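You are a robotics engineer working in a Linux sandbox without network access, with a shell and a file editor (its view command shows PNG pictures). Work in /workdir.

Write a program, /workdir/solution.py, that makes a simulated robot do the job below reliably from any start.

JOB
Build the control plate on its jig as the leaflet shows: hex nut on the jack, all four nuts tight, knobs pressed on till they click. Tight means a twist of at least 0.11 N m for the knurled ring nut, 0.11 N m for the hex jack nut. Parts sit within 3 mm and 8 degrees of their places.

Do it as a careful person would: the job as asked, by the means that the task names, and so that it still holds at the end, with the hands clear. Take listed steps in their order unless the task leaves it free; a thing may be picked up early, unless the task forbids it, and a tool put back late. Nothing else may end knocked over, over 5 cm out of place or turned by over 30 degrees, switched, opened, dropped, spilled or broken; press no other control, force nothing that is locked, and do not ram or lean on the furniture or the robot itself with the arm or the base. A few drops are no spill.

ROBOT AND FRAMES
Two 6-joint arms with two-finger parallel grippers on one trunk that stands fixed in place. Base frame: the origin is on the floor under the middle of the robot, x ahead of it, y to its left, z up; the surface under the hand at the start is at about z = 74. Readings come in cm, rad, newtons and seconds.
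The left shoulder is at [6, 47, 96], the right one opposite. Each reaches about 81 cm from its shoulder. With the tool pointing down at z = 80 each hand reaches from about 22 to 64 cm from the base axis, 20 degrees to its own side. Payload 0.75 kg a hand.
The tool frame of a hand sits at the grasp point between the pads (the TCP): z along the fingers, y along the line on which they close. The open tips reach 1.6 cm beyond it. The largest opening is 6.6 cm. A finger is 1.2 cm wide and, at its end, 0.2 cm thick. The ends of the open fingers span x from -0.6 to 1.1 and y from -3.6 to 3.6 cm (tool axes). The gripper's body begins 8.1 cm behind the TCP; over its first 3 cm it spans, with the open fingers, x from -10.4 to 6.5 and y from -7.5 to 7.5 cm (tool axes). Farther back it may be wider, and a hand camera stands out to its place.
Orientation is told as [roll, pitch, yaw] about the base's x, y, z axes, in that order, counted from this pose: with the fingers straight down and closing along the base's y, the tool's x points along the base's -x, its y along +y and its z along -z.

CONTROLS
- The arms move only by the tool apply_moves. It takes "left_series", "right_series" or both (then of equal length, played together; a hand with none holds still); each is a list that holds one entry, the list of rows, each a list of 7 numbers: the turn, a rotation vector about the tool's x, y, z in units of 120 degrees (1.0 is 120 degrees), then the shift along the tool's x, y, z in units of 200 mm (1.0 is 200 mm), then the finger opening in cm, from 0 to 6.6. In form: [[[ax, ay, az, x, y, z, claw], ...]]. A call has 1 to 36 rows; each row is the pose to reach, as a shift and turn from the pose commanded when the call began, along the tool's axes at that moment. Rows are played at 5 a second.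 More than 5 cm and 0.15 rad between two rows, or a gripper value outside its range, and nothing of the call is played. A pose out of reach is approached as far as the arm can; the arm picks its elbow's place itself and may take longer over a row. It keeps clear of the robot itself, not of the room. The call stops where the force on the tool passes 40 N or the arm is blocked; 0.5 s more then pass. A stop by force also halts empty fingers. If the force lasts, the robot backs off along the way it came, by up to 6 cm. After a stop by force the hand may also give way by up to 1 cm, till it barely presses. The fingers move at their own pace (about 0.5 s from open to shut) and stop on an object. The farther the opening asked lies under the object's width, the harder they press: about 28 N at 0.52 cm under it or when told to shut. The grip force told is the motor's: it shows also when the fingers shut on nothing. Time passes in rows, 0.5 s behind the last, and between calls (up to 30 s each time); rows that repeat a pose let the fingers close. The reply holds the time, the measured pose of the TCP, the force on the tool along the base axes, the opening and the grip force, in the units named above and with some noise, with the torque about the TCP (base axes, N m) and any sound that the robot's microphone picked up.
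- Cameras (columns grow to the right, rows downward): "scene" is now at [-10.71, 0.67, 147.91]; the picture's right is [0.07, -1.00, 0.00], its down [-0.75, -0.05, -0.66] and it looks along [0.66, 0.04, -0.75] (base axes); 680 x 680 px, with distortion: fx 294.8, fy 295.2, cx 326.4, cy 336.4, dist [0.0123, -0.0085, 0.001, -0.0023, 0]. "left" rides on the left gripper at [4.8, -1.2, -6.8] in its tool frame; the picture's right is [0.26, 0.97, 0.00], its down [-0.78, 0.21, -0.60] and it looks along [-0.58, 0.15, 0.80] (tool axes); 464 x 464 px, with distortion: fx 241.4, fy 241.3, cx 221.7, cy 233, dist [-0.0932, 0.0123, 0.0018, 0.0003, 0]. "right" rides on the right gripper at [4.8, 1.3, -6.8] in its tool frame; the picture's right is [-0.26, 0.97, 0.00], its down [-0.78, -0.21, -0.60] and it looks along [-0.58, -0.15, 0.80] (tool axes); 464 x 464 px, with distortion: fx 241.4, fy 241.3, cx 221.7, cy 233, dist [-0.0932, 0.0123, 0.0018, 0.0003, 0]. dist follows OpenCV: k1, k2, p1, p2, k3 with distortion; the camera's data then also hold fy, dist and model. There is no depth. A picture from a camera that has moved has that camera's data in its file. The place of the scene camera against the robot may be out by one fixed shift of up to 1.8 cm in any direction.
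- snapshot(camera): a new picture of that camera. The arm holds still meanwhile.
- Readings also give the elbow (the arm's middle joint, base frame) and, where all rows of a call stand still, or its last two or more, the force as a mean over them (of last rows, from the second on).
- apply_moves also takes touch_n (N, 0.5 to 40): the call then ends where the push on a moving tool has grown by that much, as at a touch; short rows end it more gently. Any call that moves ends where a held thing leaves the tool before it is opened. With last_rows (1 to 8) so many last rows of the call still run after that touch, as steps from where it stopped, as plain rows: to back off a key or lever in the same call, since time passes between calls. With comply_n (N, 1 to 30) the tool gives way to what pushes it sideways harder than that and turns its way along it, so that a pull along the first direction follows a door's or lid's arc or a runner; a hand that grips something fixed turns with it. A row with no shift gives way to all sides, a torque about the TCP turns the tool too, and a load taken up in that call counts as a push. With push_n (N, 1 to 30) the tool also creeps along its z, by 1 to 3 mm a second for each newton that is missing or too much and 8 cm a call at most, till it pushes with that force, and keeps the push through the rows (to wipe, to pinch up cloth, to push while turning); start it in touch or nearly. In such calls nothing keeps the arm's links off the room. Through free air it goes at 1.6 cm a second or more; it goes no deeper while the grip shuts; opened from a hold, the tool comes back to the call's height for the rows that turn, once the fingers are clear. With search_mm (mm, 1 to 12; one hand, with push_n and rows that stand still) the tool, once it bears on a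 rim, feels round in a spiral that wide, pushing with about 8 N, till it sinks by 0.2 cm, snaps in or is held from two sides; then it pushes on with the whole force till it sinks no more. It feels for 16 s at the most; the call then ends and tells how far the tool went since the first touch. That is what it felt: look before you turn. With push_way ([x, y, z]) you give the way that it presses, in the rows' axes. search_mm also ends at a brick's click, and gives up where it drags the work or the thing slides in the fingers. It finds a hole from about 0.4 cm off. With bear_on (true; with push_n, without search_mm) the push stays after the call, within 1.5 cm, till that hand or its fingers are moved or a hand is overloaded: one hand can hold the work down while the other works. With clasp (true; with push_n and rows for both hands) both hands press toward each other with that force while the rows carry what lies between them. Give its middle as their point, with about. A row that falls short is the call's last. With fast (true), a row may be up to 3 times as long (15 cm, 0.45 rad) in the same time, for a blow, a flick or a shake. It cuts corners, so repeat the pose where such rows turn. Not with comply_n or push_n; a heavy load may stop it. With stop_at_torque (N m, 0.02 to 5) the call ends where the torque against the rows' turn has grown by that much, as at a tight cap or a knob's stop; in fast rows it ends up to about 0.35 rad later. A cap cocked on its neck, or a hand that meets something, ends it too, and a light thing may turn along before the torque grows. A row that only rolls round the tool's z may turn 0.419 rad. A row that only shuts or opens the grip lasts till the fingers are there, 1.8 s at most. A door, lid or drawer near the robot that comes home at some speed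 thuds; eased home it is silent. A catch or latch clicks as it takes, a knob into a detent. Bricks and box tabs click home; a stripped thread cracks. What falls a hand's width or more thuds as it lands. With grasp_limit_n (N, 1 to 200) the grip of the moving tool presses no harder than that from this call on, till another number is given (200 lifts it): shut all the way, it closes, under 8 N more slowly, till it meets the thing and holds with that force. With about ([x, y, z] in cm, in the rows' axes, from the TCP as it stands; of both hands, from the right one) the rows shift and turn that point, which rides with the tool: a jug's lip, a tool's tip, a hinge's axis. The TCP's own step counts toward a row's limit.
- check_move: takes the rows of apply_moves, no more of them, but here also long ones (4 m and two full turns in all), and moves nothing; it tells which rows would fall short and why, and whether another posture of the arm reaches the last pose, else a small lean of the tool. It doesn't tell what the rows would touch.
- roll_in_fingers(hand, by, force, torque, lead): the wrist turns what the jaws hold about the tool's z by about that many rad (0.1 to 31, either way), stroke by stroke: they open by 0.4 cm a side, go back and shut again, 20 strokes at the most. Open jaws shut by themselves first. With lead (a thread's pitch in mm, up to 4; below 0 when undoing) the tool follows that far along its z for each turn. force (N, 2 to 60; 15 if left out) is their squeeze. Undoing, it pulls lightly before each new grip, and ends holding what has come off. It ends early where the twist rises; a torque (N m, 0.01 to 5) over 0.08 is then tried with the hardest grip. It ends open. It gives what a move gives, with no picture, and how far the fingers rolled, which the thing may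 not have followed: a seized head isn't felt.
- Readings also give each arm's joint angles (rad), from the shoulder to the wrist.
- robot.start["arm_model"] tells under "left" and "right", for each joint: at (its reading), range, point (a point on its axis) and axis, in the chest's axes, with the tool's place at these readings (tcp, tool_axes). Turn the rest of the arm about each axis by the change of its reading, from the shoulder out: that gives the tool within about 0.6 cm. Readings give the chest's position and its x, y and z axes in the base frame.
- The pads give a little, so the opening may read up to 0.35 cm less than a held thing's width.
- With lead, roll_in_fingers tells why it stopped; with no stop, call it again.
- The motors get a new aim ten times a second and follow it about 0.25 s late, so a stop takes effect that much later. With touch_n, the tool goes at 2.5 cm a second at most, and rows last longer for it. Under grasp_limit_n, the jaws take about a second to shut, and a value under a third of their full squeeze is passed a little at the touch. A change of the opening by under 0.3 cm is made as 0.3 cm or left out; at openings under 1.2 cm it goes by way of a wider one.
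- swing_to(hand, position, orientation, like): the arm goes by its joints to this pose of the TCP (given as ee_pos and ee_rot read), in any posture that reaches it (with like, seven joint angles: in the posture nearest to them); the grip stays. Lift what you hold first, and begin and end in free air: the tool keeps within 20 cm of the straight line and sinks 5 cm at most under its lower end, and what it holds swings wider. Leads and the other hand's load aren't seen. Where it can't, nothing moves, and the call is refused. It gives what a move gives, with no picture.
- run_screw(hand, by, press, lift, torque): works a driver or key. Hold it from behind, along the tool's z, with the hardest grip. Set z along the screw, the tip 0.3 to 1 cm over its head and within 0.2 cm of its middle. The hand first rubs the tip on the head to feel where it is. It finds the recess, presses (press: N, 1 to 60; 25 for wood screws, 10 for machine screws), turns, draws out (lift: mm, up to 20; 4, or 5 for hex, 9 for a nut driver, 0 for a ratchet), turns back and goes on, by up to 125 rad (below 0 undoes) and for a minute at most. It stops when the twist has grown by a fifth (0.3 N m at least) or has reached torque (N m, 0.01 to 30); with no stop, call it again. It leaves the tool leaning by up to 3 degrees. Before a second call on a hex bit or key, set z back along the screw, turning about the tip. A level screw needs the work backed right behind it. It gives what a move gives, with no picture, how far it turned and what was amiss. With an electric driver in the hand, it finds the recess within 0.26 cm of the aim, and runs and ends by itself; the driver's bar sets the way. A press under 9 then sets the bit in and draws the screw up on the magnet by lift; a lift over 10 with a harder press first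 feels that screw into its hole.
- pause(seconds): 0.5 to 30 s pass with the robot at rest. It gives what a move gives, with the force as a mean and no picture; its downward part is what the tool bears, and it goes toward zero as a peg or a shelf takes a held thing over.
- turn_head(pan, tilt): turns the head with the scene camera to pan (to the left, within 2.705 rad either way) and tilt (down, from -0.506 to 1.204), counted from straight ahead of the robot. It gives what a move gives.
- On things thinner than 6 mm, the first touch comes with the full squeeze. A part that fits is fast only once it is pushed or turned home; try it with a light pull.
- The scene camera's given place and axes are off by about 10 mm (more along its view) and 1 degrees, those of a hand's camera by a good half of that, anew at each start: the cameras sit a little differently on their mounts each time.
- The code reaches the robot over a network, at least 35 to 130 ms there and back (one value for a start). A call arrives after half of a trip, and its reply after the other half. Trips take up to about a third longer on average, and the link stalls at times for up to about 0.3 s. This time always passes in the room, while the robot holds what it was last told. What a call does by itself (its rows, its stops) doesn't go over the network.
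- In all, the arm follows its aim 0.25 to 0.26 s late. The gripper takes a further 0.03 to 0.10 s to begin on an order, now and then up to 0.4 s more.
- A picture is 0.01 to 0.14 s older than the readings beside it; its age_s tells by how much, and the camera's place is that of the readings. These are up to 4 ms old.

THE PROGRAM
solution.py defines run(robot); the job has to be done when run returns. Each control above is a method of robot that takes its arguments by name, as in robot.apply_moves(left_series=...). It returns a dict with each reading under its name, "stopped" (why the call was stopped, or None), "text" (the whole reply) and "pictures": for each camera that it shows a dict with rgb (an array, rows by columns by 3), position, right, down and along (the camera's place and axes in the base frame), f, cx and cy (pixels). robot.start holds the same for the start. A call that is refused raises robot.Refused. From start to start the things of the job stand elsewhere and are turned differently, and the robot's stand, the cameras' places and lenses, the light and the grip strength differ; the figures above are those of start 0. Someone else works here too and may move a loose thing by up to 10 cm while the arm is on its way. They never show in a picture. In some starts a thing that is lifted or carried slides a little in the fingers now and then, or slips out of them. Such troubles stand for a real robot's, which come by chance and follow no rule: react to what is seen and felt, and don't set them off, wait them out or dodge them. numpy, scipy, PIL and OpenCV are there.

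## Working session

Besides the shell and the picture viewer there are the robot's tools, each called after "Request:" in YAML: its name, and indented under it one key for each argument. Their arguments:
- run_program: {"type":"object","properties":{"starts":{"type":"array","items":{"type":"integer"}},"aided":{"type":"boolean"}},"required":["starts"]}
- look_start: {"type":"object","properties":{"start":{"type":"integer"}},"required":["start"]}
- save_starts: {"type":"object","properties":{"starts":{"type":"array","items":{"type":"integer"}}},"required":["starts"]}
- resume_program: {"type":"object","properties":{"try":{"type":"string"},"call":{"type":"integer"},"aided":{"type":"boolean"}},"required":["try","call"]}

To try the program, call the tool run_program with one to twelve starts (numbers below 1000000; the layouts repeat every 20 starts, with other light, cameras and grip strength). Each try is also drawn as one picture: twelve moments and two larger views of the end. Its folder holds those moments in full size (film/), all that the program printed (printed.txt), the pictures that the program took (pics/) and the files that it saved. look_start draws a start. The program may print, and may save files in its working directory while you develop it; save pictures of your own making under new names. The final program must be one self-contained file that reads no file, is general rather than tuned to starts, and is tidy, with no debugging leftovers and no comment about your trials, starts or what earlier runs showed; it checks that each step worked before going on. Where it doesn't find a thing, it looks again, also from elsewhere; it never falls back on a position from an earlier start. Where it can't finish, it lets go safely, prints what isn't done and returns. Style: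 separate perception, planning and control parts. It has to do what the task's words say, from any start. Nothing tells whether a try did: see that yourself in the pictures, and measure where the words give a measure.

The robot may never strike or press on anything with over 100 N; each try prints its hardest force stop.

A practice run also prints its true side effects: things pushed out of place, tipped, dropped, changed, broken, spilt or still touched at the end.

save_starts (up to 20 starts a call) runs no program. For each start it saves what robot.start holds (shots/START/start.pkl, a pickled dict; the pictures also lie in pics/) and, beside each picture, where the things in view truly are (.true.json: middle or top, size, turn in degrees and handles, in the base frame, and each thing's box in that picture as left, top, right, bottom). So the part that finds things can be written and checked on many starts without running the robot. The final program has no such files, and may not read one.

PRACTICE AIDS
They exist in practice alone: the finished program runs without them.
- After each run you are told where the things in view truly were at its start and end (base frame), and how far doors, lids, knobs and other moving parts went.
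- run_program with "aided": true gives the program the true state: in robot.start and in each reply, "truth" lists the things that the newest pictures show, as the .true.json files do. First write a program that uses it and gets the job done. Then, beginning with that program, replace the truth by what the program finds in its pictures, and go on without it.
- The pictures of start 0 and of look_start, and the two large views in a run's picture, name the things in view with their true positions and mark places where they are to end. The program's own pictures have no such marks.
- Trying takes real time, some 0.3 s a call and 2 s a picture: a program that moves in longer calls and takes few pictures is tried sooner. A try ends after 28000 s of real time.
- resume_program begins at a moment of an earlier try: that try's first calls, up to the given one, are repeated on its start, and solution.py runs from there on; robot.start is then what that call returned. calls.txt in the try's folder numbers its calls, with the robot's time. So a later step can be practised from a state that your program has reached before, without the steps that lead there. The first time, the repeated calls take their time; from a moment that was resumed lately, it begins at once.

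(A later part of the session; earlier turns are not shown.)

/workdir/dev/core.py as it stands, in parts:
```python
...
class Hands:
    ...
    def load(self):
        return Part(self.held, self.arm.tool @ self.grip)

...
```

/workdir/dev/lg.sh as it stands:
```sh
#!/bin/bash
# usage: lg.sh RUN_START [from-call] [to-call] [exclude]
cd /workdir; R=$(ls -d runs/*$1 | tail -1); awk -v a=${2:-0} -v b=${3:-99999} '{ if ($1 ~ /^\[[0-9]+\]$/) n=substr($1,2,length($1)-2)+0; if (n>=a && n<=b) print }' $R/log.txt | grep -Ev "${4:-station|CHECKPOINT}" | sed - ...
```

```bash
cd /workdir; W=220 bash dev/lg.sh 045_start184 964 1460
```

```text
[964] TASK fetch ring nut 6.300 t 1318.300 cpu 74 real 2100
[964] plan ring nut 0.349 right [-2.586 -21.51 1.6 ] 12.000 False True [0. 6.3 3.95]
[969] found [-2.586 -21.51 0. ] [('ring nut', [-2.6, -21.5, 1.6], 0, 0, 0.74)]
[969] plan ring nut 0.347 right [-2.612 -21.502 1.601] 12.006 False True [0. 6.3 3.95]
[971] seen ring nut 0.739 [0.051 0.014 0.002 0. -0. 0.008]
[974] glide 2 [0.019 0.043 -0.07 ]
[975] grip [0.019 0.043 -0.07 ] 1.550 32.800 [-2.207 -21.432 1.736]
[976] held ring nut 0.718 0.718 [0.021 -0.016 0.02 0.003 -0.005 -0.001]
[979] held ring nut 0.756 0.756 [-0.012 0.003 0. 0.003 -0. -0.001]
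[983] glide 4 [-0.064 -0.033 -0.091]
[989] sink 6 0.025 [-0.022 -0.046 0.109] [8.4 7.4 4.5]
[993] sight ring nut 6.300 seated 0.988 1.603 0.815 [-0.022 6.316 3.848] 0.597 -0.026
[993] TASK fasten ring nut 6.300 t 1353.900 cpu 76 real 2153
[1002] glide 6 [-0.062 -0.05 0.474]
[1003] poised [3.858 3.966] 0.210
[1004] regrip -0.167 1.580 [0.006 6.689 3.818]
[1005] stroke [True, 0.07] 2.200 2.142 2.246 False [0.29 -0.14 0.06] [0.185 6.105 3.899] [-2.2 -2.4 0.1] 1.580 -0.007
[1014] glide 7 [0.051 0.048 0.44 ]
[1015] poised [3.557 3.679] 0.204
[1016] regrip -0.036 1.580 [-0.012 6.649 3.653]
[1017] stroke [True, 0.07] 2.200 2.142 2.242 False [0.08 -0.11 0.08] [0.475 6.181 3.98 ] [-15.6 -17. -0.3] 1.550 -0.011
[1020] glide 1 [0.041 0.005 -0.02 ]
[1021] poised [4.023 4.107] 0.089
[1023] glide 2 [-0.058 -0.012 0.011]
[1024] poised [4.077 4.167] 0.226
[1031] glide 6 [0.073 0.001 -0.076]
[1032] poised [4.154 4.224] 0.058
[1037] glide 4 [0.06 0.041 0.144]
[1038] poised [3.401 3.444] 0.329
[1040] glide 2 [0.057 0.024 0.074]
[1041] poised [3.724 3.827] 0.035
[1042] regrip 0.081 1.550 [-0.086 6.513 3.929]
[1043] stroke [True, 0.07] 2.200 2.142 2.245 False [0.18 -0.12 0.04] [0.224 6.144 4.258] [-10. -12.7 -1.7] 1.550 -0.008
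[1052] glide 7 [-0.009 0.073 0.192]
[1053] poised [3.944 4.022] 0.100
[1057] glide 4 [-0.041 -0.006 -0.017]
[1058] poised [3.771 3.856] 0.033
[1059] regrip 0.220 1.550 [-0.087 6.534 4.12 ]
[1060] stroke [True, 0.07] 2.200 2.142 2.267 False [0.19 -0.16 0.02] [0.22 6.148 4.159] [-5.9 -7.3 -1.7] 1.550 -0.005
[1062] nut 9.000 0.716 [-0.026 6.324 3.778] 0.319 0.002
[1071] glide 8 [0.032 -0.005 -0.256]
[1072] poised [3.984 4.091] 0.030
[1077] glide 4 [0.044 0.11 0.022]
[1078] poised [4.352 4.458] 0.194
[1086] glide 7 [0.124 0.167 -0.042]
[1087] poised [3.958 4.06 ] 0.070
[1093] glide 6 [-0.027 0.062 -0.061]
[1094] poised [3.756 3.861] 0.123
[1095] regrip -0.002 1.580 [0.005 6.584 3.882]
[1096] stroke [True, 0.07] 2.200 2.142 2.258 False [0.12 -0.15 0.05] [0.155 6.17 3.837] [-5.7 -6.9 2.8] 1.550 -0.002
[1100] glide 2 [0.088 0.073 -0.025]
[1101] poised [3.719 3.791] 0.121
[1102] regrip 0.160 1.550 [-0.137 6.419 3.998]
[1103] stroke [True, 0.07] 2.200 2.142 2.269 False [0.16 -0.12 0.02] [0.101 6.164 4.004] [-5.9 -7. -0.4] 1.550 0.000
[1107] glide 2 [-0.095 -0.035 -0.085]
[1108] poised [3.775 3.856] 0.013
[1109] regrip -0.022 1.550 [-0.103 6.507 3.878]
[1110] stroke [True, 0.07] 2.200 2.142 2.268 False [0.21 -0.16 0.02] [0.262 6.179 4.026] [-10.1 -12. -0.6] 1.550 -0.004
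[1114] glide 2 [0.004 0.122 0.04 ]
[1115] poised [3.497 3.573] 0.175
[1116] regrip 0.000 1.550 [-0.157 6.38 3.618]
[1117] stroke [True, 0.07] 2.200 2.142 2.267 False [-0.04 0.11 0.1 ] [0.148 6.344 3.865] [-0.2 -1.4 0.3] 1.550 -0.006
[1119] nut 18.063 0.715 [-0.037 6.296 3.728] 0.369 -0.002
[1122] glide 2 [-0.029 0.061 0.026]
[1123] poised [3.632 3.709] 0.074
[1124] regrip 0.128 1.550 [-0.077 6.415 3.883]
[1125] stroke [True, 0.07] 2.200 2.142 2.268 False [0.22 -0.13 0.06] [0.134 6.123 3.951] [-14.3 -15.4 -0.8] 1.550 -0.005
[1130] glide 3 [-0.089 0.037 -0.032]
[1131] poised [4.095 4.217] 0.206
[1138] glide 6 [0.078 0.046 0.15 ]
[1139] poised [3.504 3.606] 0.127
[1140] regrip 0.101 1.550 [-0.052 6.576 3.724]
[1141] stroke [True, 0.07] 2.200 2.142 2.247 False [0.34 -0.21 0.05] [0.205 6.11 3.671] [1.1 0.1 -0.2] 1.550 0.000
[1144] glide 1 [-0.022 -0.01 0.06 ]
[1145] poised [3.568 3.645] 0.024
[1146] regrip -0.013 1.550 [-0.073 6.526 3.675]
[1147] stroke [True, 0.07] 2.200 2.142 2.271 False [0.26 -0.2 0.05] [0.222 6.125 3.692] [-4.5 -5.9 0.9] 1.550 0.004
[1155] glide 6 [0.054 0.019 0.136]
[1156] poised [3.638 3.741] 0.045
[1157] regrip -0.015 1.550 [-0.072 6.566 3.743]
[1158] stroke [True, 0.07] 2.200 2.197 2.303 False [0.3 -0.2 0.05] [0.21 6.109 3.772] [-3.3 -3.6 -0.1] 1.550 -0.003
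[1160] nut 27.153 0.702 [-0.045 6.288 3.656] 0.422 -0.002
[1163] glide 2 [0.043 0.083 0.042]
[1164] poised [4.263 4.339] 0.093
[1170] glide 5 [0.014 -0.066 0.035]
[1171] poised [3.49 3.547] 0.050
[1172] regrip -0.023 1.550 [-0.112 6.525 3.579]
[1173] stroke [True, 0.07] 2.200 2.197 2.324 False [0.34 -0.29 0.04] [0.175 6.12 3.562] [-8.5 -10.3 0. ] 1.550 -0.003
[1178] glide 3 [0.01 -0.059 -0.054]
[1179] poised [3.718 3.781] 0.080
[1187] glide 8 [0.138 0.108 0.186]
[1188] poised [3.487 3.583] 0.170
[1189] regrip 0.271 1.580 [-0.178 6.376 3.873]
[1190] stroke [True, 0.07] 2.200 2.197 2.305 False [0.2 -0.12 0.04] [0.178 6.237 3.792] [3.1 2.2 -0.5] 1.580 -0.000
[1200] glide 8 [0.13 0.122 0.309]
[1201] poised [3.295 3.379] 0.297
[1206] glide 5 [-0.088 0.011 -0.09 ]
[1207] poised [3.742 3.855] 0.159
[1213] glide 6 [0.097 -0.003 0.209]
[1214] poised [3.389 3.486] 0.015
[1220] glide 6 [0.005 -0.022 -0.085]
[1221] poised [3.654 3.749] 0.023
[1222] regrip 0.018 1.580 [-0.101 6.52 3.795]
[1223] stroke [True, 0.07] 2.200 2.197 2.312 False [0.29 -0.36 0.03] [0.147 6.11 3.862] [-7.7 -8.5 0.2] 1.550 -0.002
[1232] glide 7 [0.009 0.075 -0.065]
[1233] poised [3.579 3.644] 0.235
[1234] regrip -0.040 1.580 [-0.221 6.4 3.654]
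[1235] stroke [True, 0.07] 2.200 2.197 2.324 False [0.25 -0.11 0.07] [0.212 6.248 3.783] [-9.6 -11.4 0. ] 1.580 -0.002
[1237] nut 36.418 0.652 [-0.023 6.293 3.565] 0.945 0.004
[1243] glide 5 [0.085 0.096 -0.069]
[1244] poised [3.645 3.74 ] 0.120
[1245] regrip 0.022 1.550 [-0.115 6.418 3.784]
[1246] stroke [True, 0.07] 2.200 2.142 2.249 False [-0.18 0.25 0.01] [0.158 6.143 3.762] [6.8 5.5 4.6] 1.550 -0.004
[1253] glide 5 [0.078 0.023 0.072]
[1254] poised [3.885 3.983] 0.054
[1260] glide 5 [-0.021 0.028 -0.012]
[1261] poised [3.979 4.089] 0.256
[1267] glide 5 [-0.135 -0.105 0.086]
[1268] poised [3.705 3.812] 0.209
[1275] glide 7 [-0.02 0.087 0.093]
[1276] poised [3.476 3.56 ] 0.195
[1282] glide 6 [-0.016 0.004 0.065]
[1283] poised [3.891 3.993] 0.217
[1290] glide 6 [0.07 0.09 0.126]
[1291] poised [3.462 3.542] 0.138
[1296] glide 5 [0.008 -0.074 0.05 ]
[1297] poised [3.37 3.476] 0.071
[1305] glide 8 [0.046 0.069 0.022]
[1306] poised [3.966 4.068] 0.104
[1307] TROUBLE the fingers missed the ring nut
[1312] sight ring nut 6.300 seated 0.972 1.680 0.703 [-0.055 6.276 3.489] 0.162 -16.117
[1312] INSPECTED ring nut 6.300 seated
[1314] sight plate 0 seated 0.993 42.191 0.746 [-0.035 -0.052 2.981] 1.208 0.537
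[1314] INSPECTED plate 0 seated
[1318] TASK fasten ring nut 6.300 t 1788.800 cpu 80 real 2843
[1325] glide 4 [-0.01 0.142 -0.091]
[1326] poised [3.652 3.75 ] 0.132
[1327] regrip 0.033 1.550 [-0.08 6.359 3.803]
[1328] stroke [True, 0.07] 2.200 2.197 2.299 False [-0.03 0.05 0.07] [0.034 6.163 3.8 ] [6. 5.3 3.6] 1.550 -0.009
[1331] glide 1 [-0.054 -0.098 -0.055]
[1332] poised [3.868 3.952] 0.108
[1337] glide 4 [-0.037 -0.064 -0.025]
[1338] poised [3.39 3.463] 0.045
[1343] glide 5 [0. 0.001 0.037]
[1344] poised [3.643 3.755] 0.087
[1345] regrip -0.050 1.580 [-0.037 6.471 3.717]
[1346] stroke [True, 0.07] 2.200 2.197 2.305 False [0.19 -0.38 0.06] [0.097 6.154 3.722] [-10.3 -11.5 0.3] 1.550 -0.000
[1349] glide 1 [0.017 -0.014 0.057]
[1350] poised [3.493 3.567] 0.055
[1351] regrip -0.011 1.550 [-0.101 6.426 3.604]
[1352] stroke [True, 0.07] 2.200 2.197 2.326 False [-0.11 -0.05 0.08] [0.217 6.261 3.584] [-4. -4.3 2.9] 1.550 -0.003
[1355] glide 1 [-0.046 -0.028 0.007]
[1356] poised [3.768 3.847] 0.049
[1357] glide 1 [-0.021 -0.07 -0.051]
[1358] poised [3.505 3.587] 0.073
[1359] regrip -0.010 1.550 [-0.117 6.537 3.621]
[1360] TEXT right stopped in row 5 (right hand): the torque grew by the amount asked; the commanded pose is now the measured one ["right joints allow a turn about the tool's z of: [2.793, -3.142]", 'stopped in row 5 (rig
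[1360] stroke [True, 0.07] 2.200 2.197 1.251 True [-0.15 0.05 -0.14] [0.189 6.418 3.531] [2.2 2.8 1.6] 1.550 0.001
[1362] nut 46.848 0.724 [-0.057 6.251 3.441] 0.288 -0.006
[1375] glide 8 [0.096 0.071 0.172]
[1376] poised [3.318 3.401] 0.142
[1384] glide 8 [0.025 -0.126 -0.344]
[1385] poised [3.773 3.878] 0.087
[1393] glide 8 [0.156 0.202 0.3 ]
[1394] poised [3.472 3.556] 0.235
[1396] glide 2 [0.011 0.026 -0.056]
[1397] poised [3.63 3.743] 0.046
[1398] regrip -0.001 1.550 [0.012 6.363 3.743]
[1399] stroke [0.13] 0 0.700 0.702 False [0.23 -0.21 0.05] [0.22 6.459 3.993] [-8.1 -9.1 -1.4] 0.470 -0.002
[1401] nut 47.550 0.733 [-0.067 6.263 3.445] 0.146 -0.001
[1412] glide 8 [0.068 0.125 -0.002]
[1413] poised [3.581 3.667] 0.162
[1414] regrip -0.053 1.550 [-0.038 6.259 3.626]
[1415] TEXT right stopped in row 4 (right hand): the torque grew by the amount asked; the commanded pose is now the measured one ["right joints allow a turn about the tool's z of: [3.142, -2.793]", 'stopped in row 4 (rig
[1415] stroke [0.13] 0 0.700 0.292 True [0.05 -0.07 -0.16] [0.037 6.324 3.646] [-0.3 0.4 0.2] 1.550 -0.001
[1416] stroke [] 0 0.250 0.218 False [-0.18 0.19 0.22] [0.04 6.303 3.597] [11. 10.7 4.2] 1.550 -0.035
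[1418] nut 48.060 0.675 [-0.059 6.271 3.469] 0.764 -0.003
[1427] glide 4 [-0.014 -0.053 -0.068]
[1428] poised [4.085 4.178] 0.230
[1434] glide 5 [0.034 -0.009 -0.096]
[1435] poised [3.666 3.749] 0.024
[1436] regrip 0.230 0.470 [-0.02 6.523 3.993]
[1442] glide 4 [0.113 -0.011 -0.006]
[1443] poised [3.642 3.713] 0.183
[1444] regrip -0.080 1.550 [0.053 6.4 3.652]
[1445] TEXT right stopped in row 6 (right hand): the torque grew by the amount asked; the commanded pose is now the measured one ["right joints allow a turn about the tool's z of: [2.793, -3.142]", 'stopped in row 6 (rig
[1445] stroke [0.13] 0 0.700 0.615 True [-0.2 0.15 -0.11] [0.105 6.377 3.635] [3.2 4.1 -0.3] 1.550 -0.000
[1446] stroke [] 0 0.250 0.227 False [0.11 -0.14 0.21] [0.149 6.379 3.588] [1.1 0.9 0.2] 1.580 -0.027
[1449] TASK fetch knob 6.300 t 1955.800 cpu 81 real 3138
[1449] plan knob 1.719 left [5.588 20.532 -0. ] 24.997 False True [0. 6.3 4.25]
[1455] found [5.588 20.532 0. ] [('knob', [13.5, 18.9, -0.0], 2, 0, 0.69), ('knob', [5.6, 20.6, -0.0], 3, 0, 0.73)]
[1455] plan knob 1.718 left [5.627 20.589 -0.001] 25.003 False True [0. 6.3 4.25]
[1457] seen knob 0.565 [-0.061 0.005 -0.003 0. 0. 0.029]
```

```bash
cd /workdir; ls runs/045_start184 | grep "^o" | awk -F_ '{ if (substr($1,2)+0>=960) print }' | tr '\n' ' '; ls runs/045_start184/pics | tail -80 | tr '\n' ' '; W=220 bash dev/lg.sh 045_start184 1655 1700; cat src/2_models.py
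```

```text
o0969_found.jpg o0971_seen.jpg o0976_held.jpg o0979_held.jpg o0993_sight.jpg o1062_nut.jpg o1119_nut.jpg o1160_nut.jpg o1237_nut.jpg o1312_sight.jpg o1314_sight.jpg o1362_nut.jpg o1401_nut.jpg o1418_nut.jpg o1455_found.jpg o1457_seen.jpg o1468_held.jpg o1471_held.jpg o1483_sight.jpg o1507_found.jpg o1509_seen.jpg o1520_held.jpg o1523_held.jpg o1532_put.jpg o1536_found.jpg o1538_seen.jpg o1547_held.jpg o1550_held.jpg o1562_sight.jpg o1581_found.jpg o1584_seen.jpg o1593_held.jpg o1596_held.jpg o1611_put.jpg o1615_found.jpg o1617_seen.jpg o1623_held.jpg o1626_held.jpg o1641_sight.jpg o1661_sight.jpg o1663_sight.jpg o1665_sight.jpg o1667_sight.jpg o1669_sight.jpg 550_right.json 550_right.png 552_right.json 552_right.png 575_right.json 575_right.png 605_right.json 605_right.png 627_right.json 627_right.png 651_right.json 651_right.png 667_right.json 667_right.png 674_right.json 674_right.png 684_right.json 684_right.png 688_right.json 688_right.png 690_right.json 690_right.png 692_right.json 692_right.png 701_right.json 701_right.png 704_right.json 704_right.png 716_right.json 716_right.png 719_right.json 719_right.png 721_right.json 721_right.png 723_right.json 723_right.png 725_right.json 725_right.png 727_right.json 727_right.png 736_right.json 736_right.png 739_right.json 739_right.png 750_right.json 750_right.png 752_right.json 752_right.png 774_right.json 774_right.png 807_right.json 807_right.png 834_right.json 834_right.png 856_right.json 856_right.png 864_right.json 864_right.png 872_right.json 872_right.png 876_right.json 876_right.png 878_right.json 878_right.png 884_right.json 884_right.png 888_right.json 888_right.png 900_right.json 900_right.png 902_right.json 902_right.png 923_right.json 923_right.png 948_right.json 948_right.png 970_right.json 970_right.png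 983_right.json 983_right.png [1655] TEXT right None ["right joints allow a turn about the tool's z of: [2.967, -2.967]", 'heard: snap']
[1655] press [0.058 -2.138 5.758] [-1. -0.2 17.1] None True
[1661] sight plate 0 seated 0.992 37.313 0.721 [-0.008 -0.053 2.962] 0.934 -0.286
[1661] INSPECTED plate 0 seated
[1663] sight pot 6.300 missing 0.130 1.090 0.281 [0.204 6.25 1.882] 0.512 2.956
[1665] sight pot 6.300 missing 0.058 0.672 0.370 [0.15 6.357 1.871] 0.696 -1.167
[1665] INSPECTED pot 6.300 hidden
[1667] sight pot 2.100 seated 0.820 1.025 0.839 [-0.004 2.104 1.797] 0.158 -0.713
[1667] INSPECTED pot 2.100 seated
[1669] sight pot -2.100 seated 0.857 1.194 0.788 [0.001 -2.056 1.801] 0.818 -0.492
[1669] INSPECTED pot -2.100 seated
[1671] DONE

# ============================================================ the station and its parts
# The work frame has its origin on the bench under the middle of the jig, x away from the robot.

BENCH_HEIGHT = 74.0
POST_Y = (6.3, 2.1, -2.1, -6.3)             # three pots and the jack
BLOCK_TOP, LOW_BLOCK_TOP, BOARD_TOP = 2.48, 1.64, 0.5
POT_FLOOR, JACK_FLOOR = 1.8, 0.78
PLATE_SEAT, WASHER_SEAT, NUT_SEAT, KNOB_SEAT = 3.08, 3.28, 3.43, 4.03
BUSHING_TOP, SHAFT_TOP, PIN_TOP = 3.88, 4.98, 1.92
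PLATE_STAND = np.array([12.0, 0.0, 1.7])
PEG_X = (-2.6, 1.8, 6.2, 10.6)
WASHER_PEG_Y, NUT_PEG_Y, PEG_TOP = -15.9, -21.5, 1.6
PEGS = [np.array([x, y, PEG_TOP]) for y in (WASHER_PEG_Y, NUT_PEG_Y) for x in PEG_X]
LEANING = pose((1.17, 0, -0.52), turn(Y_AXIS * deg(41)))     # a ring that leans on a peg
BENCH = (-20.0, 19.0)                       # from its front edge to the leaflets
LEAFLET_FOOT, LEAFLET_SLANT = 18.0, 0.65
BOARD = (-5.97, 13.97, -23.97, -13.03)
JIG_SCREWS = [circle(0.32, x, y, 12) for x in (-2.2, 2.2) for y in (-10.41, 10.41)]
BOARD_SCREWS = [circle(0.32, x, y, 12) for x in (-5.3, 13.3) for y in (-23.29, -13.7)]


def jig_solids():
    pockets = [circle(1.24, 0, y, 32) for y in POST_Y[:3]]
    socket = rectangle(-0.86, 0.86, POST_Y[3] - 1.01, POST_Y[3] + 1.01)
    pins = [prism(circle(0.12, -1.77, y + side, 8), BLOCK_TOP, 2.97, "brass")
            for y in POST_Y[:3] for side in (-1.05, 1.05)]
    return [prism(rectangle(-3.39, 3.39, -11.48, 11.48), 0, 0.77, "walnut", JIG_SCREWS, 0.4),
            prism(rectangle(-2.59, 2.59, -4.2, 8.6), 0.77, BLOCK_TOP - 0.02, "walnut", pockets, 0.4),
            prism(rectangle(-1.97, 1.97, -8.58, -4.2), 0.77, LOW_BLOCK_TOP - 0.02, "walnut", [socket], 0.3),
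            *pins]


def board_solids():
    solids = [prism(rectangle(*BOARD), 0, BOARD_TOP - 0.02, "wood", BOARD_SCREWS, 0.5)]
    for x in PEG_X:
        for y in (WASHER_PEG_Y, NUT_PEG_Y):
            solids += [prism(circle(0.58, x, y, 12), BOARD_TOP, PEG_TOP - 0.04, "wood", step=0.4),
                       prism(circle(0.27, x, y, 8), PEG_TOP - 0.04, PIN_TOP, "wood", step=0.4)]
    return solids


def pot_solids():
    lugs = [prism(rectangle(-2.49, -1.96, y - 0.145, y + 0.145), 0.9, 0.97, "brass", step=0.15)
            for y in (-0.52, 0, 0.52)]
    return [prism(circle(1.2, sides=32), 0, 1.08, "steel"),
            prism(circle(0.82), 1.08, 1.28, "steel"),
            lathe([(0.447, 1.28), (0.447, 1.9), (0.3, 2.08)], "steel"),
            prism(circle(0.275, sides=16), 2.08, 3.18, "brass", step=0.15),
            prism(rectangle(-1.96, -0.8, -0.79, 0.79), 0.9, 1.03, "orange", step=0.15), *lugs]


def jack_solids():
    return [prism(rectangle(-0.78, 0.78, -0.93, 0.93), 0, 2.09, "black", step=0.15),
            prism(circle(0.795), 2.09, 2.2, "steel"),
            lathe([(0.445, 2.2), (0.445, 2.85), (0.34, 3.05)], "steel"),
            prism(circle(0.275, sides=16), 3.0, 3.1, "black")]


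def plate_solids():
    a = np.linspace(0, np.pi, 17)
    end = np.c_[1.8 * np.cos(a), 7.6 + 1.8 * np.sin(a)]
    holes = [circle(0.48, 0, y, 16) for y in POST_Y] + [circle(0.18, 0, y, 10) for y in (-8.51, 8.51)]
    return [prism(np.vstack([end, -end]), 0, 0.2, "steel", holes, 0.4, through=True)]


def ring_solids(outline, hole, height, tone):
    return [prism(outline, 0, height, tone, [circle(hole, sides=20)], 0.15, through=True)]


class Kind:
    """A sort of part: its shape, where the finger tips take it and how it may be turned."""

    def __init__(self, name, solids, grip_width, grip_height, leeway, easy_lean, period=None, outline=0.43):
        self.name, self.shape = name, Shape(solids)
        self.grip_width, self.grip_height = grip_width, grip_height
        self.leeway = leeway            # how much higher the tips may take it, or let it go
        self.easy_lean = deg(easy_lean)
        self.period = period            # turn after which it looks the same; None if round
        self.height = self.shape.corners[:, 2].max()
        self.core = solids[0].middle    # the middle of its main body
        self.slide = self.height - grip_height      # how far it may slide down before it leaves the fingers
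        self.outline = outline          # the least share of its outline that shows where it truly is


class Part:
    """A part at pose T; score tells how well it was seen, and from how far."""

    fallen = False                      # whether it was found by the search that allows any way up

    def __init__(self, kind, T, score=0.0, distance=0.0):
        self.kind, self.T, self.score, self.distance = kind, T, score, distance
        self.turned = 0.0               # how far a nut has been screwed on

    @property
    def middle(self):
        return carry(self.T, UP * self.kind.height / 2)

    @property
    def body(self):
        return self.kind.shape, self.T


class Relief:
    """The height of the highest thing over each cell of the bench."""

    CELL, CORNER, SIZE = 0.15, np.array([-30.0, -50.0]), (480, 700)

    def __init__(self, bodies=()):
        self.grid = np.zeros(self.SIZE, np.float32)
        for shape, T in bodies:
            for solid in shape.solids:
                corners = carry(T, solid.corners)
                cells = (corners[:, :2] - self.CORNER) / self.CELL
                low = np.maximum(cells.min(0).astype(int), 0)
                patch = self.grid[low[0]:max(0, int(cells[:, 0].max()) + 2), low[1]:max(0, int(cells[:, 1].max()) + 2)]
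                if patch.size:
                    np.maximum(patch, fill(patch.shape, (cells - low)[:, ::-1]) * corners[:, 2].max(), out=patch)

    @classmethod
    def cells(cls, points):
        index = np.clip(np.rint((points[..., :2] - cls.CORNER) / cls.CELL).astype(int), 0, np.array(cls.SIZE) - 1)
        return index[..., 0], index[..., 1]

    def at(self, points):
        return self.grid[self.cells(points)]


STATION = Shape(jig_solids() + board_solids())
STAND = Shape([prism(rectangle(10.4, 13.6, -8.55, 8.55), 0, 0.2, "wood", step=0.5),
               prism(rectangle(11.2, 12.8, -7.6, 7.6), 0.2, 1.7, "wood", step=0.5)])
PLATFORM = Shape([prism(rectangle(0, 20, -45, 45), 0, 82.9, step=20)])      # the robot's own, in the base frame
# Where the fingers would close on something else instead of the plate.
FOOT_OF_STAND = Shape([prism(rectangle(9, 15, -9.4, 9.4), 0, 0.55, step=20)])
TOP_OF_JIG = Shape([prism(rectangle(-3.4, 3.4, -9.4, 9.4), 0, 2.85, step=20)])
SCREW_HEADS = Shape([prism(head, z - 0.05, z, "steel")
                     for heads, z in ((JIG_SCREWS, 0.77), (BOARD_SCREWS, BOARD_TOP - 0.02)) for head in heads])
FIXTURES = [(STATION, np.eye(4)), (STAND, np.eye(4))]
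POT = Kind("pot", pot_solids(), 0.89, 1.48, 0.1, 16, 2 * np.pi)
JACK = Kind("jack", jack_solids(), 0.89, 2.4, 0.1, 16, np.pi)
PLATE = Kind("plate", plate_solids(), 3.6, -0.65, 0.75, 30, np.pi)
WASHER = Kind("washer", ring_solids(circle(0.89, sides=32), 0.48, 0.15, "brass"), 1.78, -0.12, 0.22, 20)
RING_NUT = Kind("ring nut", ring_solids(circle(0.83, sides=32), 0.45, 0.4, "black"), 1.66, -0.05, 0.2, 22)
HEX_NUT = Kind("hex nut", ring_solids(circle(0.866, sides=6), 0.46, 0.4, "steel"), 1.6, -0.05, 0.2, 22, np.pi / 3)
KNOB = Kind("knob", [lathe(((0.98, 0), (0.98, 1.45), (0.7, 1.67), (0.3, 1.79)), "cream")], 1.96, 0.35, 0.5, 20,
            outline=0.33)
RINGS, TALL_PARTS = (WASHER, RING_NUT, HEX_NUT), (POT, JACK, KNOB)
NUTS = (RING_NUT, HEX_NUT)


class Step:
    """One part's way onto the jig, told by the heights of its underside."""

    def __init__(self, kind, y, gate, release, rest, slack, tilt):
        self.kind, self.y = kind, y
        self.gate = gate                # where it may catch on a rim
        self.release = release          # where it is let go
        self.rest = rest                # where it then comes to rest
        self.slack, self.tilt = slack, deg(tilt)    # how much higher, and how tilted, it may be seen there

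    def pose(self, z, yaw=0.0):
        return upright((0, self.y, z), yaw)

    def covers(self, other):
        return self.rest > other.rest and (self.y == other.y or PLATE in (self.kind, other.kind))


POT_STEPS = [Step(POT, y, BLOCK_TOP, POT_FLOOR, POT_FLOOR, 0.16, 3) for y in POST_Y[:3]]
PLATE_STEP = Step(PLATE, 0, SHAFT_TOP, 3.4, PLATE_SEAT, 0.14, 2.5)
# The leaflet's stages, in their order; within a stage the order is free.
STAGES = (POT_STEPS,
          [Step(JACK, POST_Y[3], LOW_BLOCK_TOP, JACK_FLOOR, JACK_FLOOR, 0.16, 3.5)],
          [PLATE_STEP],
          [Step(WASHER, y, SHAFT_TOP, 3.65, WASHER_SEAT, 0.2, 7) for y in POST_Y[:3]]
          + [Step(WASHER, POST_Y[3], BUSHING_TOP, 3.55, WASHER_SEAT, 0.2, 7)],
          [Step(RING_NUT, y, SHAFT_TOP, 3.95, 3.85, 0.35, 15) for y in (POST_Y[1], POST_Y[2], POST_Y[0])]
          + [Step(HEX_NUT, POST_Y[3], None, 3.75, 3.9, 0.25, 10)],
          [Step(KNOB, y, SHAFT_TOP, 4.25, KNOB_SEAT, 0.5, 10) for y in POST_Y[:3]])

# The hand, in its tool frame.
TIP_Z, TIP_X0, TIP_X1 = 1.55, -0.1, 0.87
TIP = np.array([(TIP_X0 + TIP_X1) / 2, 0, TIP_Z])
FINGER_END = np.array([(TIP_X1, 0, TIP_Z), (TIP_X0, 0, TIP_Z), (TIP_X1, 0.21, TIP_Z), (TIP_X0, 0.21, TIP_Z),
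                       (1.68, 0.39, -2.5), (-1.56, 0.39, -2.5), (1.68, 1.99, -2.5), (-1.56, 1.2, -2.5)])
FINGER_ROOT = np.vstack([FINGER_END[4:], [(3.4, 0.7, -5.5), (3.4, 3.2, -5.5), (-2.6, 0.7, -5.5), (-2.6, 2.6, -5.5),
                                          (2.0, 0.8, -8.1), (2.0, 3.2, -8.1), (-2.6, 0.8, -8.1), (-2.6, 3.2, -8.1)]])
HAND_BODY = Shape([prism(rectangle(-2.8, 3.0, -7.5, 7.5), -13, -8.1, step=1.5),
                   prism(rectangle(3.0, 6.5, -2.8, 2.8), -11, -6.6, step=1.5),
                   prism(rectangle(-10.4, -2.8, -2.6, 2.6), -13, -8.1, step=1.5)])
FINGER = Shape([Solid(FINGER_END, "black", 0.12), Solid(FINGER_ROOT, "black", 1.0)])
OTHER_FINGER = Shape([Solid(s.corners * [1, -1, 1], "black", step) for s, step in zip(FINGER.solids, (0.12, 1.0))])


def fingers_at(tool, opening):
    """Both fingers as (shape, pose)."""
    return [(FINGER, tool @ pose((0, opening / 2, 0))), (OTHER_FINGER, tool @ pose((0, -opening / 2, 0)))]


def finger_ends(tool, opening):
    """How low the gripping edge of each finger reaches."""
    return np.array([carry(T, FINGER_END[:2])[:, 2].min() for _, T in fingers_at(tool, opening)])
```

```bash
cd /workdir/runs/045_start184; python3 - <<'E'
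import pickle,cv2,numpy as np,glob
ims=[]
for n in ['0993_sight','1062_nut','1119_nut','1160_nut','1237_nut','1312_sight','1362_nut','1401_nut','1418_nut','1483_sight','1663_sight','1665_sight']:
    d=pickle.load(open(f'v{n}.pkl','rb')); im=cv2.imdecode(d['png'],1)[:,:,::-1].copy()
    cv2.putText(im,n,(4,20),0,.6,(0,255,255),2); ims.append(im)
cv2.imwrite('/workdir/v/m.png',np.vstack([np.hstack(ims[i:i+4]) for i in (0,4,8)]))
E
```

```text
(no output)
```

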